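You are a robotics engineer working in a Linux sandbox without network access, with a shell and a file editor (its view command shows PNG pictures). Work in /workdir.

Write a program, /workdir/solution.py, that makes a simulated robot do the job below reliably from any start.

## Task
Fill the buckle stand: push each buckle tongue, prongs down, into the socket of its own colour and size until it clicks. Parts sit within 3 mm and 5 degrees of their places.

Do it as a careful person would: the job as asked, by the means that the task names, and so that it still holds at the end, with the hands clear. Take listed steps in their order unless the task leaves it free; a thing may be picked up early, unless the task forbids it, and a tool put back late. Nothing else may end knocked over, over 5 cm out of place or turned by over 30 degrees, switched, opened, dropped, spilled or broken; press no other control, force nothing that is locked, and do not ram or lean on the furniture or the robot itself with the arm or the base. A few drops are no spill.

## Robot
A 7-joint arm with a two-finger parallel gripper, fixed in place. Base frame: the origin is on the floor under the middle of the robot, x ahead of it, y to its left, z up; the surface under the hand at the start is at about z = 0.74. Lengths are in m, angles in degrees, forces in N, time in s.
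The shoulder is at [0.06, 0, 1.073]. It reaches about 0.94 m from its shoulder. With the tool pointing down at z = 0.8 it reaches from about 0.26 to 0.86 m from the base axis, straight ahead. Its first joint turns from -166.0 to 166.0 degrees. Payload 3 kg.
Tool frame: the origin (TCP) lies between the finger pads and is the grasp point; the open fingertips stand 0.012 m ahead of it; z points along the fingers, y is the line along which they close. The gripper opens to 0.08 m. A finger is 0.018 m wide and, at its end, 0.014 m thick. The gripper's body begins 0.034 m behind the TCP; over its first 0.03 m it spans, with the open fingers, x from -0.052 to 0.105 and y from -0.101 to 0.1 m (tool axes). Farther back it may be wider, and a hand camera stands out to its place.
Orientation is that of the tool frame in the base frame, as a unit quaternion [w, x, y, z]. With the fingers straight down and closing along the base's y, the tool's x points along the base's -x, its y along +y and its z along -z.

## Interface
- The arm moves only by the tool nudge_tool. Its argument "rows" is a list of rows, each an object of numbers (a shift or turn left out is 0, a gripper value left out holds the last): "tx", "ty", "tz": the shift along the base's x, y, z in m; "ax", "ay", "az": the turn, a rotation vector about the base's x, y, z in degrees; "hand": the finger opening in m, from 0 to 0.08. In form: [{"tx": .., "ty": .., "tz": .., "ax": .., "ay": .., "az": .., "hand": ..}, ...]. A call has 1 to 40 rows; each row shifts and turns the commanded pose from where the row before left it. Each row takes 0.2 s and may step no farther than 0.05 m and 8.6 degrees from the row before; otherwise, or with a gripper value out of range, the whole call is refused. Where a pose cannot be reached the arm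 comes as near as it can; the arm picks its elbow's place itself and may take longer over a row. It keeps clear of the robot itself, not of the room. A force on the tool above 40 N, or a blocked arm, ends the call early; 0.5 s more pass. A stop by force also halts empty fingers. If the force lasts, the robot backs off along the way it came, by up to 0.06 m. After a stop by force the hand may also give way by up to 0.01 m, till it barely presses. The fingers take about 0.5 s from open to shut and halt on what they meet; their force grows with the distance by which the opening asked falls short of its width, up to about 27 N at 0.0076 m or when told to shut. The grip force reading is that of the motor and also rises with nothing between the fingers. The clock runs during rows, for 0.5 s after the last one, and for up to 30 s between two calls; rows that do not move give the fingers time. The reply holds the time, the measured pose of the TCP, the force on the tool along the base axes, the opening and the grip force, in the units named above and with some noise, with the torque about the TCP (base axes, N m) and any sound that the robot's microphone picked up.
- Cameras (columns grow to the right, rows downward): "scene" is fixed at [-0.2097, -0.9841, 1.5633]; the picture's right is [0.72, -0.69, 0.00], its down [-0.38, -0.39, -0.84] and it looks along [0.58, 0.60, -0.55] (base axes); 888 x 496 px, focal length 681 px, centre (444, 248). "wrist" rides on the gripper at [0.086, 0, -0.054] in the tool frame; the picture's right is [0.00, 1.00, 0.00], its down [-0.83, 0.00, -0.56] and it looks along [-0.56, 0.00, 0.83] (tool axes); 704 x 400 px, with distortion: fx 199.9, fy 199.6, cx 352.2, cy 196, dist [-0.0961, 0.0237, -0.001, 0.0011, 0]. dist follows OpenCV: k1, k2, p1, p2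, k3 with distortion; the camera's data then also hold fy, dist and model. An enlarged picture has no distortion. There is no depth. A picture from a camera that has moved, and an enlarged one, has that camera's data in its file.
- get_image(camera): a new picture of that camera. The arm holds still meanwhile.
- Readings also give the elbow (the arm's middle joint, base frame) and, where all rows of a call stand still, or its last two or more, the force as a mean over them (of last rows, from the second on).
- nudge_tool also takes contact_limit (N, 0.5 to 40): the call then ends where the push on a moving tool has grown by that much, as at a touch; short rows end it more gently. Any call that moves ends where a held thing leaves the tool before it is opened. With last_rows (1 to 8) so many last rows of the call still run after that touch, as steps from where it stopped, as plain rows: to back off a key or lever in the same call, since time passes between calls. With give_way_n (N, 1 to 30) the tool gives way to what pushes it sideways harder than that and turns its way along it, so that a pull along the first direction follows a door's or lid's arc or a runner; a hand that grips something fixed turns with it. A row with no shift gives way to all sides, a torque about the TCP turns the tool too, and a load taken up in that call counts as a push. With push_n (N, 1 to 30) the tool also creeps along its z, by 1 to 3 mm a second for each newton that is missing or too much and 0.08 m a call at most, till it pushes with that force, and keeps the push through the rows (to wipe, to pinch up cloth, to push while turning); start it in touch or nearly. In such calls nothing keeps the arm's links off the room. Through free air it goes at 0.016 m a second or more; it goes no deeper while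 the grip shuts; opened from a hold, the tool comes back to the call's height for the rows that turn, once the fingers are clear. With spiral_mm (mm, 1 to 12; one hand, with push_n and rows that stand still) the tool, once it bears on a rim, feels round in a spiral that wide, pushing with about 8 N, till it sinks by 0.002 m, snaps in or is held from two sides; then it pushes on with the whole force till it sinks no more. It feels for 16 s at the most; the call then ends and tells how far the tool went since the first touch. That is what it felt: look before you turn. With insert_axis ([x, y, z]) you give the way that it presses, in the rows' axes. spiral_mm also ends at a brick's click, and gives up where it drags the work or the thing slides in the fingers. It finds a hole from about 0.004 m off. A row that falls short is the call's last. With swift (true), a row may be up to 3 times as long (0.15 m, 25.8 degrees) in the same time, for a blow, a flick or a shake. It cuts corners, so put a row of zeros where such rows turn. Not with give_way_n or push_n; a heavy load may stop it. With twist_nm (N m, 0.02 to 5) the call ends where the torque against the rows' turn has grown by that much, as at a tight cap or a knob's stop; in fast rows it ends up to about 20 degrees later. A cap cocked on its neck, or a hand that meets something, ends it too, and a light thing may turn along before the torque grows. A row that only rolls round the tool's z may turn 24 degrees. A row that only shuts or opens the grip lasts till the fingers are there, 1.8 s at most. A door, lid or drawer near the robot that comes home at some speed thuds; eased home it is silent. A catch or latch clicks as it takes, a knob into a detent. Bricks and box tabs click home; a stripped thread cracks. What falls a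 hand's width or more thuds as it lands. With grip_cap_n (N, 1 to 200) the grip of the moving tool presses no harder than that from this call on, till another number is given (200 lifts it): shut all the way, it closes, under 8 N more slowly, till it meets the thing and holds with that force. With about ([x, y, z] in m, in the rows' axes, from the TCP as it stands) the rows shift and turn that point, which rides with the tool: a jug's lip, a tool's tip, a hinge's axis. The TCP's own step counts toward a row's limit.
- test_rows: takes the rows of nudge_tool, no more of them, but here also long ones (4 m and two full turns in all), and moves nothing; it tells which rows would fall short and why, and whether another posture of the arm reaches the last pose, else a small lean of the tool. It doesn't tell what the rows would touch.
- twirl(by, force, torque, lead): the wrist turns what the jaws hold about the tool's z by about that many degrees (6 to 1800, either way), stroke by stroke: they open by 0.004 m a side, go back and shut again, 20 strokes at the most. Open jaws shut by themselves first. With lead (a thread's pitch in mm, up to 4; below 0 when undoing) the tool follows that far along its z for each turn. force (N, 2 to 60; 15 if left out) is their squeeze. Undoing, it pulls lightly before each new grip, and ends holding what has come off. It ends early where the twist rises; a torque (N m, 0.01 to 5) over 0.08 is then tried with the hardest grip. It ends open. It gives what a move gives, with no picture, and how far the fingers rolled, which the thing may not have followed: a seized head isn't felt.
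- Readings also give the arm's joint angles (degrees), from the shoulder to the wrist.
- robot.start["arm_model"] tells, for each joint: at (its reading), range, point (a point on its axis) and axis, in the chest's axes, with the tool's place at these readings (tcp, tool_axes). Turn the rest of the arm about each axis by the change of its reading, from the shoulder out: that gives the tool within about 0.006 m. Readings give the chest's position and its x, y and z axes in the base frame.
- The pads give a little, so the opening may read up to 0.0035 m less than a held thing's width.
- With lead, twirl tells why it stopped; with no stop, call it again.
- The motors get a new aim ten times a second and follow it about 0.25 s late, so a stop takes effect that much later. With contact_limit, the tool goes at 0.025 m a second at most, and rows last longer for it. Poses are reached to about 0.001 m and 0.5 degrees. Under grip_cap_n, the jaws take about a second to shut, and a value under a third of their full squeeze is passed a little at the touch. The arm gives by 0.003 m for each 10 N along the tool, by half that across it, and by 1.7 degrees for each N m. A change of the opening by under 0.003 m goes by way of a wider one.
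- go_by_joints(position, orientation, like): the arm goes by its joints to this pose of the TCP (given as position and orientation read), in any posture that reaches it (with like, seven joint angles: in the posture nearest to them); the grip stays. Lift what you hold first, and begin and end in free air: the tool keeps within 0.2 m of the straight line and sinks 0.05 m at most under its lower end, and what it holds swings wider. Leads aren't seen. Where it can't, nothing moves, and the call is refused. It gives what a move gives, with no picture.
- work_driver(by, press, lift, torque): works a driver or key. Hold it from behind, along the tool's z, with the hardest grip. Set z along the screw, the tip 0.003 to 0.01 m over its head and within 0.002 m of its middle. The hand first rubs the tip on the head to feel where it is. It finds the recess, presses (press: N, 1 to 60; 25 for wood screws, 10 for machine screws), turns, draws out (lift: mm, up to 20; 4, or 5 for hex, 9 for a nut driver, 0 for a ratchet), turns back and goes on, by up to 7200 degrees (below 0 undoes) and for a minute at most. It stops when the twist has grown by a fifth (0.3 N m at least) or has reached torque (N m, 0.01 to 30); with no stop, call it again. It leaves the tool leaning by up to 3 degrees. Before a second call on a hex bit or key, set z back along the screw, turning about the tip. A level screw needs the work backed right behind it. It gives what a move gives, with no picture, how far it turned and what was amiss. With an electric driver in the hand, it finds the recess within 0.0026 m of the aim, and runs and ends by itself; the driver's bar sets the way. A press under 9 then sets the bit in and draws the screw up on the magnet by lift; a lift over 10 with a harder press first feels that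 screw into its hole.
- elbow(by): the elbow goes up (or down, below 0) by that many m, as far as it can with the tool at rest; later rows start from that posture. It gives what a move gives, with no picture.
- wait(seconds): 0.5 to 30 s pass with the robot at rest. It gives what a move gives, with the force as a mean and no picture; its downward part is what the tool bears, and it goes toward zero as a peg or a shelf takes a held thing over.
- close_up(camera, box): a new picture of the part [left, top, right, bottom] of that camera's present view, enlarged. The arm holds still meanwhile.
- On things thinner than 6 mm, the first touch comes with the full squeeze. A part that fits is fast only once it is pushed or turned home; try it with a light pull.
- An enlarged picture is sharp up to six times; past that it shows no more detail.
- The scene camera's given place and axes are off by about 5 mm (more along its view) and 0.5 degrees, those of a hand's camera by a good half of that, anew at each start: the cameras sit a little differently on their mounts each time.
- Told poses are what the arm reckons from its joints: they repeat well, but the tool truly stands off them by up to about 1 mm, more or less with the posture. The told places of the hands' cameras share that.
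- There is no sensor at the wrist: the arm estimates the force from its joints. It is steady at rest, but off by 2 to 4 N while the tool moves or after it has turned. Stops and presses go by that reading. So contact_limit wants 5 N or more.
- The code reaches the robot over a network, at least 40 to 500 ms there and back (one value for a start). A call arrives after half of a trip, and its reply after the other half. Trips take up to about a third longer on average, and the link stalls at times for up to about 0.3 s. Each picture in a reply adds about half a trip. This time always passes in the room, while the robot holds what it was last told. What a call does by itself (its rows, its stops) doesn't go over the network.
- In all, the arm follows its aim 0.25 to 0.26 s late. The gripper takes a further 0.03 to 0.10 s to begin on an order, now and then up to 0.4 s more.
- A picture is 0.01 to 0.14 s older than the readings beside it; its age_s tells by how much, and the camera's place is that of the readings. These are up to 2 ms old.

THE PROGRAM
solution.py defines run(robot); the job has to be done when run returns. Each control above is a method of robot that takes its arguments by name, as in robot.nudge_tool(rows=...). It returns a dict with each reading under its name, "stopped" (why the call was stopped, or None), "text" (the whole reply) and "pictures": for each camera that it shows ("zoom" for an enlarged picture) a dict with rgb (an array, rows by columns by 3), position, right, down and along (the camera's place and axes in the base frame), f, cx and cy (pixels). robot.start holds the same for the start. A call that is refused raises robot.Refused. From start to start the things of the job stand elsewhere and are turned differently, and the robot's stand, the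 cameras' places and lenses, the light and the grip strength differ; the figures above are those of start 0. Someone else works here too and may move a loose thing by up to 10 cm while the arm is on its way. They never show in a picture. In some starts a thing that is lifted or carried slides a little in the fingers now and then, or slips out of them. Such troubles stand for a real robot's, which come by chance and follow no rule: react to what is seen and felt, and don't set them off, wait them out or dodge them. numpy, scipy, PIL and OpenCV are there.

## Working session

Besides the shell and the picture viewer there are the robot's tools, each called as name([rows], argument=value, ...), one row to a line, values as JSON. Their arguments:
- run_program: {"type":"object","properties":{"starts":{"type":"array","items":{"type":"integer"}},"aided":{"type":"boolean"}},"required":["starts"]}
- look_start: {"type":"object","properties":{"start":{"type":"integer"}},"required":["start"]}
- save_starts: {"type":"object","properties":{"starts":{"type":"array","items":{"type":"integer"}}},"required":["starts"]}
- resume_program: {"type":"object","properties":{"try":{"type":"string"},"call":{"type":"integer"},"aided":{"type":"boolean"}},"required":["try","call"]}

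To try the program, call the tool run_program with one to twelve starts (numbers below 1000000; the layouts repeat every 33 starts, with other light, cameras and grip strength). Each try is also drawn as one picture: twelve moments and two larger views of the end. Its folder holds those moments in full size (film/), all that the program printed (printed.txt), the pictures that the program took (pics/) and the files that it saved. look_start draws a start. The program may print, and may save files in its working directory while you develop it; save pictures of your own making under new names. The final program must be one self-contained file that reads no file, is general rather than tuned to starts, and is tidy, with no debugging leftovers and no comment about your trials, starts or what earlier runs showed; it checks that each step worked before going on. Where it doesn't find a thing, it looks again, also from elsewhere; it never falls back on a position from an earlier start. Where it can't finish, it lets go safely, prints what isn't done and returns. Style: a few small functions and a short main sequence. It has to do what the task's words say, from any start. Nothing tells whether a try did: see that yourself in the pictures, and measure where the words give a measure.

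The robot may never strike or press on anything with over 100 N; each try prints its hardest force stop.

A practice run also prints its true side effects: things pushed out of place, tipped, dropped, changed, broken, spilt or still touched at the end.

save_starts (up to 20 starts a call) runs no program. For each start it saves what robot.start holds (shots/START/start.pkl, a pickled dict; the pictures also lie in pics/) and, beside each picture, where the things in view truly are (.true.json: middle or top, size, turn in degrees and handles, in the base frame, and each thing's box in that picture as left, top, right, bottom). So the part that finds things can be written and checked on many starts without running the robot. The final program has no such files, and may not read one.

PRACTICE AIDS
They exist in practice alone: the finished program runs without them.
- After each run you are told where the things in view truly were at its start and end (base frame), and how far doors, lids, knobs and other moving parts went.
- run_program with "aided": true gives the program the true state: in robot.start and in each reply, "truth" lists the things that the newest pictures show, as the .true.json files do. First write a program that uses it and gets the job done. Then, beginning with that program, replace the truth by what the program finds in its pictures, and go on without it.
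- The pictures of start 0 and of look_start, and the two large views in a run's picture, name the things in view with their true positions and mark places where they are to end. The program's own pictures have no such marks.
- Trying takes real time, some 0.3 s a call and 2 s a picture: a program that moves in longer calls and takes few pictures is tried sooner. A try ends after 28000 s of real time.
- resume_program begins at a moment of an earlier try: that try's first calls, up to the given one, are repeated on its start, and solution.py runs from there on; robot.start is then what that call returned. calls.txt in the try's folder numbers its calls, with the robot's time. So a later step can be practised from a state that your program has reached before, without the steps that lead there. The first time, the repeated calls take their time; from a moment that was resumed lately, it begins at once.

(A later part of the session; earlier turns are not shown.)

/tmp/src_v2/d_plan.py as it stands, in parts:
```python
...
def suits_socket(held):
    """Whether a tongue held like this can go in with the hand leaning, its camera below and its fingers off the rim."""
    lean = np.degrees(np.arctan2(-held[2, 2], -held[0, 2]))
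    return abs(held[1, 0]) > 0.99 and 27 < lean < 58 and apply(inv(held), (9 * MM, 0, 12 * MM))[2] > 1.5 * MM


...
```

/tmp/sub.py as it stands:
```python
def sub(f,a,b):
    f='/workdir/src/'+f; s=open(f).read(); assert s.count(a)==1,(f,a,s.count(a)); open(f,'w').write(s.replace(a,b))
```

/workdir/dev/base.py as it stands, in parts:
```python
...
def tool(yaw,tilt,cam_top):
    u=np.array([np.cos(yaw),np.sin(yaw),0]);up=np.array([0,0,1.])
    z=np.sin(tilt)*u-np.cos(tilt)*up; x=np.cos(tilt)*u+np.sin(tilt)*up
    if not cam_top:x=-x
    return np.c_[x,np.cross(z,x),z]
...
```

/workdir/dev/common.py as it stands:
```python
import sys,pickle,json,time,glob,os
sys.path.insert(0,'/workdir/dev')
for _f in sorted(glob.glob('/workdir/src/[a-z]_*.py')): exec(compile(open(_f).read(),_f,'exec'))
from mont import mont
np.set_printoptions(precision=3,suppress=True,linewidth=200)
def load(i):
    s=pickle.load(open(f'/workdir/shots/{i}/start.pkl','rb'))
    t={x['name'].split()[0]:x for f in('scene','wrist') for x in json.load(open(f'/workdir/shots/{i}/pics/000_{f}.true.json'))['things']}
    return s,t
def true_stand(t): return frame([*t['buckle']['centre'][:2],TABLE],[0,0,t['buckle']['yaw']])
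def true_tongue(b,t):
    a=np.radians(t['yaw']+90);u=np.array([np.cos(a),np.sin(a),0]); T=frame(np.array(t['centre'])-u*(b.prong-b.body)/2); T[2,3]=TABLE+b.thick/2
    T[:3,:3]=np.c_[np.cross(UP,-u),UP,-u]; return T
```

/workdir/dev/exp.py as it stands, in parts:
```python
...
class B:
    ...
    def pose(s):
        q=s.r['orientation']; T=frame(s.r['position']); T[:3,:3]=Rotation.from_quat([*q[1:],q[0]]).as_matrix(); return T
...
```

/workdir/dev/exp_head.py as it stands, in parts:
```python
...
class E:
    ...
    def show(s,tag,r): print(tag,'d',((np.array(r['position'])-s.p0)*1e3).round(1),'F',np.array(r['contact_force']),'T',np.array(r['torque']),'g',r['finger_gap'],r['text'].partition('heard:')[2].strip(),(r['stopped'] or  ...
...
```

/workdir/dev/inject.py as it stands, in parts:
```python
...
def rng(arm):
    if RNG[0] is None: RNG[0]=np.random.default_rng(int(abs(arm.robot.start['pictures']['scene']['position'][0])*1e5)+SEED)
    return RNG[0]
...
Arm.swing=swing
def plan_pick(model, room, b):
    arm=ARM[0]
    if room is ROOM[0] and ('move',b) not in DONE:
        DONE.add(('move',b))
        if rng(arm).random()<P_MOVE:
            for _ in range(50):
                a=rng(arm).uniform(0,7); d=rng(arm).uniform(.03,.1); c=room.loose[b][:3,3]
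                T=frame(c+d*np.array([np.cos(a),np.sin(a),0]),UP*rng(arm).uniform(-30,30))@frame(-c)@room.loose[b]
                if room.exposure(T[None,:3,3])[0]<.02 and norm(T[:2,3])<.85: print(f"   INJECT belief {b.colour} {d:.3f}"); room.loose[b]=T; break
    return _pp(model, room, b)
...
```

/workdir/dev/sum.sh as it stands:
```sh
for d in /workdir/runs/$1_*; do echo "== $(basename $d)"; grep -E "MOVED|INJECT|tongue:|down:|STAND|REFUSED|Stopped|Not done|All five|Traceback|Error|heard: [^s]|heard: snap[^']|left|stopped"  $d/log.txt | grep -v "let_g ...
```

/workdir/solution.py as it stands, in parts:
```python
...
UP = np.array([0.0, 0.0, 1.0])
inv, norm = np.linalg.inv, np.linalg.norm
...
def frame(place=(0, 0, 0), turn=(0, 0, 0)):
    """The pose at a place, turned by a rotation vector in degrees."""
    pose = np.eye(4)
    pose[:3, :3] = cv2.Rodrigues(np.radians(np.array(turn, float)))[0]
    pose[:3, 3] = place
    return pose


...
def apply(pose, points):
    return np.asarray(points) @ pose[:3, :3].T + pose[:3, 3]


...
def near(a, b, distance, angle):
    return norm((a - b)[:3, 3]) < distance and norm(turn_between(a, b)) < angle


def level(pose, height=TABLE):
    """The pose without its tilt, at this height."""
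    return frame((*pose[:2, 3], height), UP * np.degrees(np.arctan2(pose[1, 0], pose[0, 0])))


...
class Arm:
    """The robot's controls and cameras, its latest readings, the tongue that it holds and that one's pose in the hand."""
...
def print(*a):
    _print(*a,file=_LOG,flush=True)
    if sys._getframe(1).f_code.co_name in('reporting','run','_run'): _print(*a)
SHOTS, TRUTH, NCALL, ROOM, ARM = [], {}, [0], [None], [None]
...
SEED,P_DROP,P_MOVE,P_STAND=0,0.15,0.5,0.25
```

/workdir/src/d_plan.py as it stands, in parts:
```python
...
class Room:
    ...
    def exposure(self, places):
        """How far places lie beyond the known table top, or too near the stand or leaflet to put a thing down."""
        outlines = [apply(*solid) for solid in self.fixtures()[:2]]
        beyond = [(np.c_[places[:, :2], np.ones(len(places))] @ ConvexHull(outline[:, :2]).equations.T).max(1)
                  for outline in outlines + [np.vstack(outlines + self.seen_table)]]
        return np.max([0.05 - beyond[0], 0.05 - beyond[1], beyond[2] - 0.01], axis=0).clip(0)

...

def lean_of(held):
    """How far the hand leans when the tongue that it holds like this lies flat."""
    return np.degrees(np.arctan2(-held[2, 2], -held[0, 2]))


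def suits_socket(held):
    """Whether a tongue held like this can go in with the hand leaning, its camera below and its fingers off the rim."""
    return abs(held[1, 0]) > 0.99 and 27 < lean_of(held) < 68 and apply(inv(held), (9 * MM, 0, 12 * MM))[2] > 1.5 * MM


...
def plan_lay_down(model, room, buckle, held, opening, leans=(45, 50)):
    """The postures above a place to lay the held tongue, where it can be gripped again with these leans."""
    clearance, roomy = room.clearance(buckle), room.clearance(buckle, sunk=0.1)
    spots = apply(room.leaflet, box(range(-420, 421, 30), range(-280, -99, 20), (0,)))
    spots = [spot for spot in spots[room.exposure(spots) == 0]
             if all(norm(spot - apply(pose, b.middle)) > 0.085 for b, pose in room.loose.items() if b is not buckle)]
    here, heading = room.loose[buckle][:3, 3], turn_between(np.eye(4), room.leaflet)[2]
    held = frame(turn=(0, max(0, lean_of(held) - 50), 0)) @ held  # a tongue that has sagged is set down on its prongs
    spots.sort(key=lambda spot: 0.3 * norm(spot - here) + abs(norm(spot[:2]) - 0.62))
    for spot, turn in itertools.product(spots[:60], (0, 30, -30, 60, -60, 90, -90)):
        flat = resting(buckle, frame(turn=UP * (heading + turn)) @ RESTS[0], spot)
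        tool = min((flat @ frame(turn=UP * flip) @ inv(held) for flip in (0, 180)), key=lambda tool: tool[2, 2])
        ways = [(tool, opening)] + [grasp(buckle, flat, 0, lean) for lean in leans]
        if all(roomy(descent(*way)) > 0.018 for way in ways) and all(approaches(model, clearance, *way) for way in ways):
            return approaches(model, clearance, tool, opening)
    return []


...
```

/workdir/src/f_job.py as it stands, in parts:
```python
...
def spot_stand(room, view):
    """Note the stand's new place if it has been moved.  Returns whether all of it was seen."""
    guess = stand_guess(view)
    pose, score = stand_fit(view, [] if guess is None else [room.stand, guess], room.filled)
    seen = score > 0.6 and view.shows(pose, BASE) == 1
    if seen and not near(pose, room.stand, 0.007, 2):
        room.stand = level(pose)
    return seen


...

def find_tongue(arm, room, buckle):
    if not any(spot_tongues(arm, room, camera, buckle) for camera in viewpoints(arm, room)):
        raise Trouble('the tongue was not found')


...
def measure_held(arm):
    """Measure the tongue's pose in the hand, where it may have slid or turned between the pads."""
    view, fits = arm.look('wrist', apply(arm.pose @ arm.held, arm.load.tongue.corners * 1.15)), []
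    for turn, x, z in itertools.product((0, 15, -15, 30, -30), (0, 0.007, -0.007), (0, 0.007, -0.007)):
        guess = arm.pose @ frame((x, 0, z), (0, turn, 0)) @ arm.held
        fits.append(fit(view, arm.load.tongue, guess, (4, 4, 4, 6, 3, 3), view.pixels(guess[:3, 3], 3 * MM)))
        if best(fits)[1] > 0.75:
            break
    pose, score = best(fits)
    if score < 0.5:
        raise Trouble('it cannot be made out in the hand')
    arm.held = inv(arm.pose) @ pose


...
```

```bash
cd /workdir; bash dev/sum.sh 021 150 | grep -v "INJECT  *[a-z]* *[0-9.e-]*$" | cut -c1-150
```

```text
== 021_start0
   INJECT belief orange 0.080
The orange tongue: the fingers shut on nothing
   INJECT drop green at leaflet [-0.271 -0.143  0.076] stand [-0.23  -0.064  0.077]
The green tongue: it has slipped out of the fingers
   INJECT drop red at leaflet [ 0.089 -0.163  0.083] stand [ 0.13  -0.092  0.085]
The red tongue: it has slipped out of the fingers
   INJECT belief blue 0.043
   INJECT drop blue at leaflet [-0.136 -0.183  0.133] stand [-0.096 -0.107  0.133]
The blue tongue: it has slipped out of the fingers
248 t352 let_go/lay_do/move 18x{tz-0.0029}{contact_limit6} p[ 0.5974 -0.0012 0.7564] e[1. 0.1 4.9] F[-1.1 0.1 0.3] g0.0455 q[ 30 57 -30 89 7 82 -29] s
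   INJECT belief black 0.052
295 t417 pick/move 7x{tz-0.0036}{contact_limit8} p[ 0.4835 -0.3529 0.7651] e[0.2 0.7 8.8] F[-0.3 -0.1 1.6] g0.0754 q[-17 34 -21 127 146 30 31] stopped
The black tongue: the hand touched something on its way down
   INJECT drop black at leaflet [ 0.01  -0.228  0.097] stand [ 0.049 -0.156  0.098]
The black tongue: it has slipped out of the fingers
All five tongues are home.
== 021_start13
   INJECT stand belief [0.077 0.026 0.   ] 1
   INJECT drop orange at leaflet [ 0.273 -0.21   0.057] stand [-0.316  0.128  0.057]
The orange tongue: it has slipped out of the fingers
   67 wrist insert/align/find_s STAND UPDATE [ 74.3 -33.2   0. ] [ 0.   0.  -1.3]
   INJECT belief green 0.086
The green tongue: the fingers shut on nothing
   INJECT belief red 0.085
The red tongue: the fingers shut on nothing
   INJECT drop red at leaflet [ 0.291 -0.19   0.056] stand [-0.261  0.126  0.058]
The red tongue: it has slipped out of the fingers
   INJECT drop blue at leaflet [-0.273 -0.119  0.071] stand [0.299 0.029 0.073]
The blue tongue: it has slipped out of the fingers
All five tongues are home.
== 021_start17
   INJECT stand belief [ 0.048 -0.032  0.   ] 5
   INJECT drop green at leaflet [-0.319 -0.277  0.059] stand [-0.289 -0.148  0.061]
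The green tongue: it has slipped out of the fingers
   84 scene pick/find_t/spot_t STAND UPDATE [40.8 44.5  2. ] [ 0.   0.  -5.5]
   INJECT belief red 0.062
154 t241 let_go/lay_do/move 18x{tz-0.0029}{contact_limit6} p[ 0.5834 -0.2569 0.7562] e[ 0.6 -0.2 5.2] F[0.1 1.9 0.4] g0.0435 q[ -76 52 42 119 -65 21 -
   INJECT belief blue 0.030
   205 MOVED blue [0.832, 0.047, 0.747] -71.0 -> [0.852, 0.087, 0.747] -69.0 tilt 90
The blue tongue: the fingers shut on nothing
All five tongues are home.
== 021_start22
   INJECT drop orange at leaflet [ 0.042 -0.186  0.116] stand [ 0.132 -0.107  0.116]
The orange tongue: it has slipped out of the fingers
62 t83 let_go/lay_do/move 18x{tz-0.0029}{contact_limit6} p[ 0.1238 -0.6295 0.7533] e[ 0. -0.1 3.9] F[-1.3 -1.3 1.7] g0.0275 q[-40 60 -49 102 60 49 106
   INJECT belief red 0.071
The red tongue: the fingers shut on nothing
   INJECT stand belief [-0.08  -0.005  0.   ] -1
   179 wrist insert/align/find_s STAND UPDATE [-48.7 -63.5   0.5] [ 0.1 -0.1  0.9]
   INJECT drop red at leaflet [-0.194 -0.165  0.164] stand [-0.103 -0.075  0.164]
The red tongue: it has slipped out of the fingers
   INJECT belief blue 0.034
228 t288 pick/move 7x{tz-0.0036}{contact_limit8} p[ 0.657 -0.5124 0.7659] e[0.4 0.5 8.6] F[ 0.2 -0.1 1.5] g0.0634 q[-23 79 -40 46 43 66 114] stopped i
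The blue tongue: the hand touched something on its way down
   INJECT stand belief [ 0.053 -0.02   0.   ] 4
   INJECT drop blue at leaflet [-0.371 -0.073  0.096] stand [-0.323  0.071  0.097]
The blue tongue: it has slipped out of the fingers
258 t324 pick/move 7x{tz-0.0036}{contact_limit8} p[ 0.5735 -0.3981 0.7659] e[ 1.8 -0.1 9.6] F[2. 1.1 2.3] g0.0637 q[-39 42 -2 108 98 32 43] stopped in
The blue tongue: the hand touched something on its way down
266 t332 pick/move 7x{tz-0.0036}{contact_limit8} p[ 0.5733 -0.398 0.7617] e[ 2. -0. 5.4] F[-0.8 0.9 -2.5] g0.0637 q[-38 43 -2 108 98 31 43] stopped in
The blue tongue: the hand touched something on its way down
   INJECT belief black 0.046
   277 wrist pick/find_t/spot_t STAND UPDATE [50.  29.5  0. ] [ 0.  -0.  -4.8]
The black tongue: the fingers shut on nothing
   INJECT stand belief [-0.011 -0.012  0.   ] 1
   INJECT drop black at leaflet [ 0.016 -0.231  0.058] stand [ 0.113 -0.141  0.058]
The black tongue: it has slipped out of the fingers
   305 wrist pick/find_t/spot_t STAND UPDATE [  1.9 -15.4   0. ] [ 0.   0.  -1.6]
364 t453 insert/press/move 5x{tx0.0001, ty-0.0001, tz0.0008} p[ 0.3613 -0.6174 0.8362] e[-0.1 0.1 -1. ] F[ 0.3 -1.6 0.1] g0.0454 q[ -52 38 -15 109 135
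All five tongues are home.
== 021_start3
   INJECT drop orange at leaflet [ 0.225 -0.303  0.059] stand [-0.271  0.268  0.059]
The orange tongue: it has slipped out of the fingers
   INJECT belief green 0.050
80 t107 pick/move 7x{tz-0.0036}{contact_limit8} p[ 0.5593 -0.0357 0.7677] e[-0. 0.1 11.4] F[ 0.2 -2.2 1. ] g0.0501 q[ 7 28 -12 136 141 34 22] stopped 
The green tongue: the hand touched something on its way down
   INJECT stand belief [-0.01   0.006  0.   ] -2
   INJECT belief blue 0.092
The blue tongue: the fingers shut on nothing
The blue tongue: it cannot be made out in the hand
202 t283 let_go/lay_do/move 18x{tz-0.0029}{contact_limit6} p[ 0.5306 -0.033 0.7566] e[-0.3 -0.3 6.3] F[1.9 0.6 0.7] g0.0458 q[ 35 41 -31 119 -4 55 -36
   INJECT drop blue at leaflet [-0.141 -0.198  0.096] stand [0.069 0.094 0.097]
The blue tongue: it has slipped out of the fingers
Laying the blue tongue down: there is no clear way
240 t339 let_go/lay_do/move 19x{tx-0.0001, ty-0.0001, tz-0.0029}{contact_limit6} p[ 0.5949 -0.095 0.7562] e[-0.8 -0.2 5.8] F[-0.4 -0.5 1.9] g0.0522 q[
   INJECT belief black 0.082
262 t373 pick/move 7x{tz-0.0036}{contact_limit8} p[ 0.554 -0.1528 0.7667] e[ 0. -0. 10.6] F[ 0.3 -1.2 1.8] g0.075 q[ 1 30 -18 136 153 38 20] stopped i
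The black tongue: the hand touched something on its way down
   INJECT stand belief [0.067 0.014 0.   ] 4
   INJECT drop black at leaflet [ 0.056 -0.228  0.06 ] stand [-0.175  0.16   0.061]
The black tongue: it has slipped out of the fingers
   282 scene pick/find_t/spot_t STAND UPDATE [ 28.4 -63.1   1. ] [-0.1 -0.  -4.3]
351 t509 let_go/lay_do/move 18x{tz-0.0029}{contact_limit6} p[ 0.5549 -0.2764 0.7551] e[ 0.1 -0.7 5.8] F[ 0.1 -1.3 1.4] g0.0495 q[-15 41 -3 115 -71 51 
All five tongues are home.
== 021_start5
   INJECT belief orange 0.048
The orange tongue: the fingers shut on nothing
   INJECT stand belief [ 0.026 -0.027  0.   ] 2
   INJECT drop orange at leaflet [ 0.191 -0.146  0.095] stand [ 0.264 -0.04   0.095]
The orange tongue: it has slipped out of the fingers
   82 wrist insert/align/find_s STAND UPDATE [ 2.2 38.1  0. ] [ 0.   0.  -1.1]
   INJECT stand belief [ 0.007 -0.026  0.   ] -5
   INJECT drop green at leaflet [-0.272 -0.158  0.108] stand [-0.173 -0.075  0.109]
The green tongue: it has slipped out of the fingers
   149 wrist insert/align/find_s STAND UPDATE [14.  23.8  1.9] [-0.1 -0.1  5.1]
   INJECT belief red 0.040
177 t193 pick/move 7x{tz-0.0036}{contact_limit8} p[0.6827 0.1876 0.7682] e[ 0.3 0.9 11.9] F[-0.1 -0.7 1.8] g0.0574 q[ 21 42 -5 108 117 25 42] stopped 
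The red tongue: the hand touched something on its way down
   INJECT belief blue 0.066
The blue tongue: the fingers shut on nothing
   INJECT belief black 0.085
   INJECT drop black at leaflet [-0.035 -0.218  0.057] stand [ 0.068 -0.139  0.057]
The black tongue: it has slipped out of the fingers
All five tongues are home.
== 021_start7
   INJECT belief orange 0.065
   INJECT stand belief [-0.035 -0.014  0.   ] 3
   87 wrist insert/align/find_s STAND UPDATE [37.  -5.6  0.5] [-0.  -0.  -2.9]
   INJECT drop green at leaflet [-0.047 -0.238  0.11 ] stand [-0.092 -0.113  0.11 ]
The green tongue: it has slipped out of the fingers
115 t157 let_go/lay_do/move 18x{tz-0.0029}{contact_limit6} p[0.1766 0.578 0.7567] e[-1. -0.3 5.2] F[0. 0.2 1. ] g0.0326 q[ 92 54 -22 86 33 78 12] stop
   INJECT drop red at leaflet [ 0.181 -0.156  0.118] stand [ 0.148 -0.085  0.118]
The red tongue: it has slipped out of the fingers
210 t283 insert/press/move 4x{tx0.0001, ty-0.0002, tz0.0008, ay-0.0592} p[0.4156 0.5217 0.8352] e[-0.3 0.2 0.2] F[ 0.6 -1.2 -1.5] g0.0394 q[ 101 42 -4
   INJECT drop blue at leaflet [ 0.073 -0.209  0.163] stand [ 0.031 -0.112  0.164]
The blue tongue: it has slipped out of the fingers
The blue tongue: the hand cannot get at the tongue
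The blue tongue: the hand cannot get at the tongue
The blue tongue: the hand cannot get at the tongue
   INJECT drop black at leaflet [ 0.095 -0.249  0.104] stand [ 0.044 -0.156  0.105]
   295 MOVED blue [0.349, 0.454, 0.763] 159.0 -> [0.317, 0.501, 0.747] -62.0 tilt 90
The black tongue: it has slipped out of the fingers
319 t526 let_go/lay_do/move 18x{tz-0.0029}{contact_limit6} p[0.5204 0.2844 0.7561] e[ 0.3 -0.1 5.4] F[ 0.3 -0.2 0.5] g0.0576 q[37 54 -3 84 -6 87 -8] s
All five tongues are home.
== 021_start9
   19 scene survey/survey/spot_t STAND UPDATE [-0.2 -5.5  0. ] [0.  0.  0.4]
   INJECT belief orange 0.071
64 t77 insert/press/move 3x{tx0.0002, ty-0.0002, tz0.0009, ax0.1195, ay-0.0516} p[0.4798 0.296 0.8283] e[-0.3 0.1 0.1] F[ 1.4 1.8 -0.6] g0.0272 q[ 63 
   INJECT stand belief [-0.037 -0.032  0.   ] -4
   111 wrist insert/align/find_s STAND UPDATE [49.1  2.5  0.8] [-0.  -0.1  3.7]
   INJECT belief red 0.063
   INJECT drop red at leaflet [ 0.211 -0.162  0.057] stand [ 0.279 -0.094  0.057]
The red tongue: it has slipped out of the fingers
   INJECT drop blue at leaflet [-0.145 -0.261  0.143] stand [-0.083 -0.166  0.143]
The blue tongue: it has slipped out of the fingers
All five tongues are home.
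```

```bash
cd /workdir; L=runs/021_start3/log.txt; a=$(grep -n "INJECT belief blue" $L | cut -d: -f1); sed -n "$a,\$p" $L | sed 's/q\[[^]]*\]//; s/e\[[^]]*\]//' | grep -v "swing\|unseen" | cut -c1-170 | head -62
```

```text
   INJECT belief blue 0.092
163 t218 pick/grip 1x{hand0.0635} p[ 0.6521 -0.1144 0.8666]  F[-0.3 -0.7 -0.9] g0.0635    
   171 wrist pick/find_t/spot_t guess blue 0.72 at [0.7018 0.1403 0.7488] up [0. 1. 0.] yaw -76.4 true [0.702, 0.141, 0.747] -76.0 90
   172 wrist pick/find_t/spot_t guess black 0.15 at [ 0.7154 -0.0432  0.7727] up [-0.  0. -1.] yaw 64.3 true [0.559, -0.23, 0.748] -76.0 90
   173 wrist pick/find_t/spot_t guess black 0.15 at [0.7278 0.1307 0.7682] up [-1.  0.  0.] yaw 0.9 true [0.559, -0.23, 0.748] -76.0 90
   174 wrist pick/find_t/spot_t guess black 0.24 at [0.9958 0.1727 0.7722] up [ 0. -0. -1.] yaw -125.6 true [0.559, -0.23, 0.748] -76.0 90
175 t234 pick/move 1x{ty-0.0001, tz-0.025, ax0.1112, ay0.3101, az0.1838} p[0.7693 0.1629 0.7814]  F[-3.4 0.3 -6.6] g0.0635    
176 t237 pick/move 7x{tz-0.0036}{contact_limit8} p[0.7688 0.1628 0.7557]  F[0.8 0.1 0.5] g0.0635    
177 t238 pick/grip 1x{hand0.0} p[0.7687 0.1627 0.7559]  F[ 0.3 -0.1 0.3] g0.0    
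The blue tongue: the fingers shut on nothing
178 t239 let_go/grip 1x{hand0.058} p[0.7687 0.1627 0.7559]  F[ 0.2 -0.7 0.6] g0.058    
179 t241 let_go/move 2x{tz0.0247, ax-0.0582, az-0.0804} p[0.7685 0.1622 0.8055]  F[ 0.1 -1.2 -0.6] g0.058    
   181 wrist pick/find_t/spot_t guess blue 0.71 at [0.7017 0.1404 0.7489] up [0. 1. 0.] yaw -76.2 true [0.702, 0.141, 0.747] -76.0 90
   182 wrist pick/find_t/spot_t guess black 0.18 at [ 0.7098 -0.0161  0.7722] up [-0. -0. -1.] yaw -26.2 true [0.559, -0.23, 0.748] -76.0 90
   183 wrist pick/find_t/spot_t guess black 0.20 at [0.7293 0.1311 0.7481] up [0. 1. 0.] yaw -167.4 true [0.559, -0.23, 0.748] -76.0 90
   184 wrist pick/find_t/spot_t guess black 0.25 at [0.9961 0.1748 0.7723] up [ 0.  0. -1.] yaw -221.4 true [0.559, -0.23, 0.748] -76.0 90
185 t253 pick/grip 1x{hand0.0683} p[0.7687 0.1624 0.8054]  F[-0.1 -0.2 -0.9] g0.0679    
   191 wrist pick/find_t/spot_t guess blue 0.87 at [0.7005 0.1411 0.7486] up [-0.  1. -0.] yaw -76.4 true [0.702, 0.141, 0.747] -76.0 90
192 t263 pick/move 1x{tx-0.0012, ty0.0007, tz-0.025, ax0.1287, ay-0.1917, az-0.1933} p[0.6871 0.1384 0.7822]  F[ 2.6 -4. 3.3] g0.0679    
193 t265 pick/move 7x{tz-0.0036}{contact_limit8} p[0.6872 0.1386 0.7565]  F[-0.1 1.2 0.7] g0.0679    
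194 t267 pick/grip 1x{hand0.0} p[0.6872 0.1386 0.7561]  F[0.2 0.9 0.5] g0.0497    
   195 wrist pick guess blue 0.75 at [0.7001 0.1413 0.7491] up [-0.  1. -0.] yaw -76.4 true [0.702, 0.142, 0.747] -76.0 90
196 t270 pick/move 2x{tz0.025} p[0.687 0.1388 0.8061]  F[ 0. -1.4 -1.9] g0.0458    
   197 wrist pick/measur fit blue 0.10 moved [-0.7 -1.1 -0.3] [1.7 6.8 1.1]
   197 wrist pick/measur fit blue 0.08 moved [ 1.  -1.7 -1.2] [-1.  -2.9 -1.7]
   197 wrist pick/measur fit blue 0.07 moved [ 1.1 -1.1  0.3] [ 0.4  0.4 -0.2]
The blue tongue: it cannot be made out in the hand
202 t283 let_go/lay_do/move 18x{tz-0.0029}{contact_limit6} p[ 0.5306 -0.033 0.7566]  F[1.9 0.6 0.7] g0.0458  stopped in row 18: the force on the tool changed by as much a
203 t284 let_go/lay_do/grip 1x{hand0.0638} p[ 0.5306 -0.033 0.7566]  F[2.6 0.4 0.4] g0.0637    
204 t286 let_go/move 2x{tx-0.0001, ty-0.0001, tz0.025, ay0.0502} p[ 0.53 -0.0332 0.807 ]  F[ 3.4 -1.8 -2.3] g0.0637    
   206 wrist pick/find_t/spot_t guess blue 0.98 at [ 0.5398 -0.0221  0.749 ] up [ 0.  1. -0.] yaw -43.8 true [0.542, -0.022, 0.747] -44.0 90
   211 wrist pick/find_t/spot_t guess blue 1.00 at [ 0.5415 -0.0222  0.749 ] up [ 0.  1. -0.] yaw -43.8 true [0.542, -0.022, 0.747] -44.0 90
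212 t296 pick/move 1x{tx0.0018, ty-0.0002, tz-0.025, ax-0.0583, ay0.0868} p[ 0.5251 -0.0395 0.781 ]  F[ 5.3 -6. 5.4] g0.0637    
213 t298 pick/move 7x{tz-0.0036}{contact_limit8} p[ 0.5252 -0.0394 0.7561]  F[1.6 0.5 1.7] g0.0637    
214 t300 pick/grip 1x{hand0.0} p[ 0.5252 -0.0393 0.7561]  F[1.5 0.4 1.5] g0.0453    
   215 wrist pick guess blue 1.00 at [ 0.5422 -0.0222  0.7488] up [ 0.  1. -0.] yaw -43.7 true [0.542, -0.022, 0.747] -44.0 90
216 t302 pick/move 2x{tz0.025} p[ 0.5251 -0.0395 0.8061]  F[ 1.7 0.7 -1.1] g0.0453    
   217 wrist pick/measur fit blue 0.95 moved [-0.   0.2 -0.1] [-0.4  0.  -0.2]
   held [11.  -0.  20.4] lean 45.3 x [-0.     1.     0.004] tries 1 best 0.95
   INJECT drop blue at leaflet [-0.141 -0.198  0.096] stand [0.069 0.094 0.097]
   INJECT  0.0
The blue tongue: it has slipped out of the fingers
   225 wrist pick/find_t/spot_t guess blue 0.90 at [ 0.5964 -0.0861  0.7473] up [ 0.  1. -0.] yaw 44.7 true [0.599, -0.087, 0.747] 45.0 90
226 t316 pick/grip 1x{hand0.0707} p[ 0.595 -0.0527 0.8691]  F[-1.2 6.4 -4.1] g0.0711    
   232 wrist pick/find_t/spot_t guess blue 0.91 at [ 0.5993 -0.0876  0.7486] up [-0.  1.  0.] yaw 45.0 true [0.599, -0.087, 0.747] 45.0 90
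   233 wrist pick/find_t/spot_t guess black 0.30 at [0.7298 0.108  0.7724] up [ 0. -0. -1.] yaw -138.9 true [0.559, -0.23, 0.748] -76.0 90
234 t328 pick/move 1x{tx0.003, ty-0.0015, tz-0.025, ax-0.3011, ay-0.1624, az0.3165} p[ 0.5964 -0.0941 0.7813]  F[ 1.7 1.3 -1.2] g0.0711    
235 t330 pick/move 7x{tz-0.0036}{contact_limit8} p[ 0.5969 -0.0932 0.7563]  F[-0.5 1.2 2.6] g0.0711    
236 t332 pick/grip 1x{hand0.0} p[ 0.5969 -0.0933 0.7561]  F[-1. 1.6 2.3] g0.0522    
   237 wrist pick guess blue 0.93 at [ 0.5995 -0.0875  0.7488] up [-0.  1.  0.] yaw 45.5 true [0.599, -0.087, 0.747] 46.0 89
238 t334 pick/move 2x{tz0.025} p[ 0.5967 -0.093 0.8063]  F[0.3 1.1 0.1] g0.0522    
   239 wrist pick/measur fit blue 0.94 moved [0.1 0.1 0. ] [-0.9  0.1 -0.3]
   held [ 0.7  1.4 10.4] lean 169.8 x [ 0.705 -0.011  0.709] tries 1 best 0.94
Laying the blue tongue down: there is no clear way
240 t339 let_go/lay_do/move 19x{tx-0.0001, ty-0.0001, tz-0.0029}{contact_limit6} p[ 0.5949 -0.095 0.7562]  F[-0.4 -0.5 1.9] g0.0522  stopped in row 19: the force on the t
241 t340 let_go/lay_do/grip 1x{hand0.0702} p[ 0.5949 -0.095 0.7561]  F[ 0.1 -0.4 0.7] g0.0704    
242 t342 let_go/move 2x{tx-0.0005, ty-0.0002, tz0.025} p[ 0.5943 -0.0954 0.8062]  F[-1.3 -0.7 0.2] g0.0704    
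   245 scene pick/find_t/spot_t guess black 0.17 at [ 0.598  -0.2371  0.7471] up [-0.  1. -0.] yaw -97.8 true [0.559, -0.23, 0.748] -76.0 90
   246 scene pick/find_t/spot_t guess black 0.15 at [ 0.6067 -0.3279  0.769 ] up [-1. -0.  0.] yaw -183.3 true [0.559, -0.23, 0.748] -76.0 90
   247 scene pick/find_t/spot_t guess black 0.16 at [ 0.9615 -0.6846  0.747 ] up [-0.  1. -0.] yaw -247.3 true [0.559, -0.23, 0.748] -76.0 90
248 t350 pick/find_t/viewpo/grip 1x{hand0.08} p[ 0.5946 -0.0955 0.8061]  F[-1.8 -0.1 -0.1] g0.08    
   253 wrist pick/find_t/spot_t guess black 0.66 at [ 0.5575 -0.2293  0.7496] up [0. 1. 0.] yaw -76.7 true [0.559, -0.23, 0.748] -76.0 90
```

```bash
cd /workdir; python - <<'E'
exec(open('/tmp/sub.py').read())
sub('d_plan.py','''    held = frame(turn=(0, max(0, lean_of(held) - 50), 0)) @ held  # a tongue that has sagged is set down on its prongs
''','')
sub('d_plan.py','''        ways = [(tool, opening)] + [grasp''','''        tool = tool @ frame(turn=(0, min(0, 50 - np.degrees(np.arcsin(tool[2, 0]))), 0))  # the hand stays off the table
        ways = [(tool, opening)] + [grasp''')
sub('d_plan.py','''def lean_of(held):
    """How far the hand leans when the tongue that it holds like this lies flat."""
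    return np.degrees(np.arctan2(-held[2, 2], -held[0, 2]))


''','')
sub('d_plan.py','''    return abs(held[1, 0]) > 0.99 and 27 < lean_of(held) < 68 and''','''    lean = np.degrees(np.arctan2(-held[2, 2], -held[0, 2]))
    return abs(held[1, 0]) > 0.99 and 27 < lean < 68 and''')
sub('f_job.py','''    for turn, x, z in itertools.product((0, 15, -15, 30, -30), (0, 0.007, -0.007), (0, 0.007, -0.007)):
        guess = arm.pose @ frame((x, 0, z), (0, turn, 0)) @ arm.held
        fits.append(''','''    turns, slides = (0, 15, -15, 30, -30), (0, 0.007, -0.007)
    guesses = [arm.pose @ frame((x, 0, z), (0, turn, 0)) @ arm.held for turn in turns for x in slides for z in slides]
    guesses += [arm.pose @ frame(turn=arm.held[:3, 1] * turn) @ arm.held for turn in turns[1:]]
    for guess in guesses:
        fits.append(''')
sub('f_job.py','''    if seen and not near(pose, room.stand, 0.007, 2):''','''    if seen and not near(level(pose), level(room.stand), 0.007, 2):''')
sub('f_job.py','''    find_tongue(arm, room, buckle)
    for _ in range(5):''','''    if not spot_tongues(arm, room, 'scene', buckle):
        find_tongue(arm, room, buckle)
    for _ in range(5):''')
s=open('/workdir/dev/inject.py').read()
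a=s.index('def plan_pick'); b=s.index('_sa=')
s=s[:a]+'''_st=spot_tongues
def spot_tongues(arm, room, camera, wanted=None):
    found=_st(arm,room,camera,wanted); b=wanted
    if found and ('move',b) not in DONE:
        DONE.add(('move',b))
        if rng(arm).random()<P_MOVE:
            for _ in range(50):
                a=rng(arm).uniform(0,7); d=rng(arm).uniform(.03,.1); c=room.loose[b][:3,3]
                T=frame(c+d*np.array([np.cos(a),np.sin(a),0]),UP*rng(arm).uniform(-30,30))@frame(-c)@room.loose[b]
                if room.exposure(T[None,:3,3])[0]<.02 and norm(T[:2,3])<.85: print(f"   INJECT belief {b.colour} {d:.3f}"); room.loose[b]=T; break
    return found
_move=Arm.move
def move(self, goal, step=.03, **k):
    b=self.load
    if b and ('hover',b) not in DONE and sys._getframe(1).f_code.co_name in('align','enter'):
        if sys._getframe(1).f_code.co_name=='enter': DONE.add(('hover',b))
        if rng(self).random()<P_HOVER:
            DONE.add(('hover',b)); T=self.pose@self.held
            print(f"   INJECT drop {b.colour} in {sys._getframe(1).f_code.co_name} stand {apply(inv(ROOM[0].stand),T[:3,3]).round(3)}")
            self.robot.nudge_tool(rows=[{'hand':min(.08,self.gap+.008)}]); r=self.robot.nudge_tool(rows=[{'hand':0}]); print('   INJECT',r['text'].partition('heard:')[2],r['finger_gap'])
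    return _move(self,goal,step,**k)
Arm.move=move
'''+s[b:]
open('/workdir/dev/inject.py','w').write(s)
E
sed -i 's/ | grep -v "let_go.move.*the force on the tool changed"/ | grep -v "let_go.*move.*the force on the tool changed"/' dev/sum.sh
bash dev/build.sh; cat dev/inject.py >> solution.py; echo "SEED,P_DROP,P_MOVE,P_STAND,P_HOVER=1,0.08,0.6,0.0,0.12" >> solution.py
```

```text
1079 solution.py
```

run_program(starts=[1,8,10,14,16,20], aided=true)

```text
start 1: the program ran to its end; ended at 898 s after 561 calls; force stops 0; side effects: none; picture: runs/022_start1/film.png
truly, at the start (base frame, m): buckle stand middle [0.66, 0.377, 0.781], turned 130.0 degrees; orange buckle tongue middle [0.923, 0.132, 0.746], turned -18.0 degrees; green buckle tongue middle [0.458, 0.386, 0.746], turned -37.0 degrees; red buckle tongue middle [0.791, 0.123, 0.747], turned -32.0 degrees; blue buckle tongue middle [0.484, 0.535, 0.747], turned -52.0 degrees; black buckle tongue middle [0.58, 0.239, 0.748], turned -21.0 degrees
truly, at the end (base frame, m): buckle stand middle [0.66, 0.377, 0.781], turned 130.0 degrees; orange buckle tongue middle [0.745, 0.275, 0.805], turned 130.0 degrees; green buckle tongue middle [0.711, 0.315, 0.807], turned 130.0 degrees; red buckle tongue middle [0.674, 0.36, 0.811], turned 130.0 degrees; blue buckle tongue middle [0.632, 0.41, 0.812], turned 130.0 degrees; black buckle tongue middle [0.584, 0.466, 0.817], turned 130.0 degrees; leaflet middle [0.757, 0.529, 0.873], turned -47.0 degrees
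Laying the orange tongue down: it has slipped out of the fingers
The green tongue: it has slipped out of the fingers
The red tongue: it has slipped out of the fingers
The red tongue: the tongue was not found
The red tongue: the tongue was not found
The red tongue: the tongue was not found
The blue tongue: it has slipped out of the fingers
The black tongue: it has slipped out of the fingers
The red tongue: the hand cannot get at the tongue
The red tongue: the tongue was not found
The red tongue: the tongue was not found
The red tongue: the tongue was not found
Not done: the tongues in red are not home.

start 8: the program ran to its end; ended at 734 s after 530 calls; force stops 0; side effects: none; picture: runs/022_start8/film.png
truly, at the start (base frame, m): buckle stand middle [0.538, 0.34, 0.781], turned -40.0 degrees; orange buckle tongue middle [0.649, -0.032, 0.746], turned -32.0 degrees; green buckle tongue middle [0.34, 0.473, 0.746], turned -76.0 degrees; red buckle tongue middle [0.772, 0.081, 0.747], turned -99.0 degrees; blue buckle tongue middle [0.378, 0.595, 0.747], turned -60.0 degrees; black buckle tongue middle [0.55, 0.141, 0.748], turned -55.0 degrees
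truly, at the end (base frame, m): buckle stand middle [0.538, 0.34, 0.781], turned -40.0 degrees; orange buckle tongue middle [0.436, 0.425, 0.805], turned 140.0 degrees; green buckle tongue middle [0.476, 0.392, 0.807], turned 140.0 degrees; red buckle tongue middle [0.521, 0.354, 0.811], turned 140.0 degrees; blue buckle tongue middle [0.571, 0.312, 0.812], turned -40.0 degrees; black buckle tongue middle [0.628, 0.265, 0.817], turned 140.0 degrees; leaflet middle [0.739, 0.401, 0.873], turned -43.0 degrees
The red tongue: it has slipped out of the fingers
The red tongue: the tongue was not found
The red tongue: the tongue was not found
The red tongue: the tongue was not found
The blue tongue: it has slipped out of the fingers
The red tongue: the tongue was not found
The red tongue: the tongue was not found
The red tongue: the tongue was not found
The red tongue: the tongue was not found
Not done: the tongues in red are not home.

start 10: the program ran to its end; ended at 493 s after 315 calls; force stops 0; side effects: none; picture: runs/022_start10/film.png
truly, at the start (base frame, m): buckle stand middle [0.698, 0.266, 0.781], turned -36.0 degrees; orange buckle tongue middle [0.71, 0.025, 0.746], turned 7.0 degrees; green buckle tongue middle [0.426, 0.295, 0.746], turned -26.0 degrees; red buckle tongue middle [0.851, 0.107, 0.747], turned -47.0 degrees; blue buckle tongue middle [0.527, 0.55, 0.747], turned -35.0 degrees; black buckle tongue middle [0.569, 0.149, 0.748], turned -61.0 degrees
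truly, at the end (base frame, m): buckle stand middle [0.698, 0.266, 0.781], turned -36.0 degrees; orange buckle tongue middle [0.59, 0.343, 0.805], turned 144.0 degrees; green buckle tongue middle [0.633, 0.313, 0.807], turned 145.0 degrees; red buckle tongue middle [0.68, 0.278, 0.81], turned 144.0 degrees; blue buckle tongue middle [0.733, 0.24, 0.812], turned 144.0 degrees; black buckle tongue middle [0.793, 0.197, 0.817], turned 144.0 degrees; leaflet middle [0.819, 0.423, 0.873], turned -45.0 degrees
The orange tongue: it has slipped out of the fingers
The green tongue: it has slipped out of the fingers
The red tongue: it has slipped out of the fingers
All five tongues are home.

start 14: the program ran to its end; ended at 814 s after 319 calls; force stops 0; side effects: none; picture: runs/022_start14/film.png
truly, at the start (base frame, m): buckle stand middle [0.623, -0.23, 0.781], turned -93.0 degrees; orange buckle tongue middle [0.448, -0.445, 0.746], turned -30.0 degrees; green buckle tongue middle [0.45, 0.12, 0.746], turned -99.0 degrees; red buckle tongue middle [0.711, -0.477, 0.747], turned -120.0 degrees; blue buckle tongue middle [0.676, 0.171, 0.747], turned -102.0 degrees; black buckle tongue middle [0.482, -0.26, 0.748], turned -59.0 degrees; leaflet middle [0.808, -0.205, 0.873], turned -88.0 degrees
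truly, at the end (base frame, m): buckle stand middle [0.623, -0.23, 0.781], turned -93.0 degrees; orange buckle tongue middle [0.543, -0.364, 0.754], turned -53.0 degrees; green buckle tongue middle [0.627, -0.15, 0.809], turned 87.0 degrees; red buckle tongue middle [0.624, -0.208, 0.81], turned 87.0 degrees; blue buckle tongue middle [0.621, -0.273, 0.812], turned 87.0 degrees; black buckle tongue middle [0.618, -0.347, 0.817], turned 87.0 degrees; leaflet middle [0.808, -0.205, 0.873], turned -88.0 degrees
The orange tongue: it has slipped out of the fingers
The orange tongue: the hand cannot get at the tongue
The orange tongue: the hand cannot get at the tongue
The orange tongue: the hand cannot get at the tongue
The green tongue: it has slipped out of the fingers
The green tongue: the hand cannot get at the tongue
The green tongue: the hand cannot get at the tongue
The green tongue: the hand cannot get at the tongue
The orange tongue: the hand cannot get at the tongue
The orange tongue: the hand cannot get at the tongue
The orange tongue: the hand cannot get at the tongue
The orange tongue: the hand cannot get at the tongue
The green tongue: the hand cannot get at the tongue
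The green tongue: the hand cannot get at the tongue
The green tongue: the hand cannot get at the tongue
The green tongue: the hand cannot get at the tongue
Not done: the tongues in orange, green are not home.

start 16: the program ran to its end; ended at 273 s after 249 calls; force stops 0; side effects: none; picture: runs/022_start16/film.png
truly, at the start (base frame, m): buckle stand middle [0.686, 0.224, 0.781], turned -49.0 degrees; orange buckle tongue middle [0.804, -0.078, 0.746], turned -43.0 degrees; green buckle tongue middle [0.437, 0.355, 0.746], turned -59.0 degrees; red buckle tongue middle [0.9, -0.039, 0.747], turned -56.0 degrees; blue buckle tongue middle [0.466, 0.272, 0.747], turned -60.0 degrees; black buckle tongue middle [0.58, 0.089, 0.748], turned -86.0 degrees
truly, at the end (base frame, m): buckle stand middle [0.686, 0.224, 0.781], turned -49.0 degrees; orange buckle tongue middle [0.598, 0.324, 0.805], turned 132.0 degrees; green buckle tongue middle [0.633, 0.284, 0.807], turned 132.0 degrees; red buckle tongue middle [0.671, 0.24, 0.81], turned 131.0 degrees; blue buckle tongue middle [0.714, 0.192, 0.812], turned 132.0 degrees; black buckle tongue middle [0.763, 0.136, 0.817], turned 132.0 degrees; leaflet middle [0.814, 0.337, 0.873], turned -45.0 degrees
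The orange tongue: it has slipped out of the fingers
The blue tongue: it has slipped out of the fingers
All five tongues are home.

start 20: the program ran to its end; ended at 920 s after 592 calls; force stops 0; side effects: none; picture: runs/022_start20/film.png
truly, at the start (base frame, m): buckle stand middle [0.563, 0.562, 0.781], turned -43.0 degrees; orange buckle tongue middle [0.668, 0.272, 0.746], turned 8.0 degrees; green buckle tongue middle [0.275, 0.574, 0.746], turned -70.0 degrees; red buckle tongue middle [0.812, 0.331, 0.747], turned -56.0 degrees; blue buckle tongue middle [0.362, 0.716, 0.747], turned -16.0 degrees; black buckle tongue middle [0.481, 0.423, 0.748], turned -17.0 degrees
truly, at the end (base frame, m): buckle stand middle [0.563, 0.562, 0.781], turned -43.0 degrees; orange buckle tongue middle [0.466, 0.654, 0.805], turned 137.0 degrees; green buckle tongue middle [0.504, 0.618, 0.807], turned -43.0 degrees; red buckle tongue middle [0.547, 0.577, 0.81], turned 137.0 degrees; blue buckle tongue middle [0.594, 0.533, 0.812], turned 137.0 degrees; black buckle tongue middle [0.648, 0.482, 0.818], turned 137.0 degrees; leaflet middle [0.671, 0.69, 0.873], turned -43.0 degrees
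The orange tongue: it has slipped out of the fingers
The green tongue: it has slipped out of the fingers
The blue tongue: it has slipped out of the fingers
The black tongue: it has slipped out of the fingers
The black tongue: the tongue was not found
The black tongue: the tongue was not found
The black tongue: the tongue was not found
The black tongue: the tongue was not found
The black tongue: the tongue was not found
The black tongue: the tongue was not found
The black tongue: the tongue was not found
Not done: the tongues in black are not home.
```

```bash
cd /workdir; bash dev/sum.sh 022 150 | grep -E "==|INJECT drop|INJECT  *[a-z]|MOVED|pop|STAND" | cut -c1-130; python - <<'E'
exec(open('/workdir/dev/show.py').read().split("if __name__")[0])
ims=[]
for r in ('022_start1/','022_start8/','022_start14/','022_start20/'):
    fs=sorted(glob.glob('/workdir/runs/'+r+'film/*')); print(r,[os.path.basename(f) for f in fs][-4:])
E
```

```text
== 022_start1
   INJECT drop orange at leaflet [ 0.405 -0.057  0.095] stand [-0.359 -0.041  0.095]
   INJECT drop green in align stand [-0.082  0.062  0.11 ]
   INJECT belief red 0.080
   INJECT drop red in enter stand [-0.022  0.001  0.109]
   INJECT belief blue 0.057
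   INJECT drop blue at leaflet [-0.156 -0.156  0.071] stand [0.195 0.089 0.072]
   INJECT drop black at leaflet [ 0.001 -0.186  0.096] stand [0.036 0.11  0.096]
== 022_start10
   INJECT belief orange 0.082
   INJECT drop orange at leaflet [ 0.205 -0.258  0.056] stand [ 0.149 -0.19   0.056]
   INJECT drop green at leaflet [-0.157 -0.248  0.072] stand [-0.206 -0.117  0.073]
   INJECT belief red 0.045
   INJECT drop red at leaflet [ 0.055 -0.199  0.103] stand [ 0.011 -0.105  0.104]
   INJECT belief blue 0.051
   INJECT belief black 0.094
== 022_start14
   INJECT drop orange at leaflet [ 0.078 -0.222  0.076] stand [ 0.077 -0.125  0.076]
   INJECT drop green in enter stand [-0.08  -0.001  0.101]
   INJECT belief red 0.046
   INJECT belief black 0.033
== 022_start16
   INJECT drop orange in align stand [-0.133 -0.062  0.108]
   INJECT belief green 0.080
   INJECT belief red 0.072
   INJECT drop blue in align stand [ 0.043 -0.071  0.124]
== 022_start20
   INJECT belief orange 0.068
   INJECT drop orange at leaflet [ 0.009 -0.16   0.086] stand [ 0.001 -0.092  0.086]
   INJECT drop green at leaflet [-0.14  -0.207  0.077] stand [-0.148 -0.138  0.078]
   INJECT belief red 0.094
   INJECT drop blue at leaflet [-0.242 -0.098  0.058] stand [-0.25  -0.029  0.059]
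   INJECT drop black in enter stand [0.118 0.    0.126]
== 022_start8
   INJECT belief green 0.049
   INJECT drop red in enter stand [-0.022 -0.     0.109]
   INJECT belief blue 0.030
   INJECT drop blue at leaflet [-0.062 -0.245  0.163] stand [ 0.038 -0.164  0.163]
   INJECT belief black 0.046
   446 wrist pick/find_t/spot_t/spot_t STAND UPDATE [-21.6  35.6  -1. ] [-0.2 -0.3 -0.4]
   467 scene pick/find_t/spot_t/spot_t STAND UPDATE [ 23.2 -34.8   0. ] [ 0.   0.  -0.1]
   486 wrist pick/find_t/spot_t/spot_t STAND UPDATE [-20.9  33.1   0. ] [0.  0.  0.2]
   506 scene pick/find_t/spot_t/spot_t STAND UPDATE [ 20.9 -32.8   0. ] [ 0.   0.  -0.2]
022_start1/ ['08_539s.png', '09_663s.png', '10_778s.png', '11_898s.png']
022_start8/ ['08_440s.png', '09_575s.png', '10_638s.png', '11_734s.png']
022_start14/ ['08_409s.png', '09_506s.png', '10_629s.png', '11_814s.png']
022_start20/ ['08_593s.png', '09_696s.png', '10_818s.png', '11_920s.png']
```

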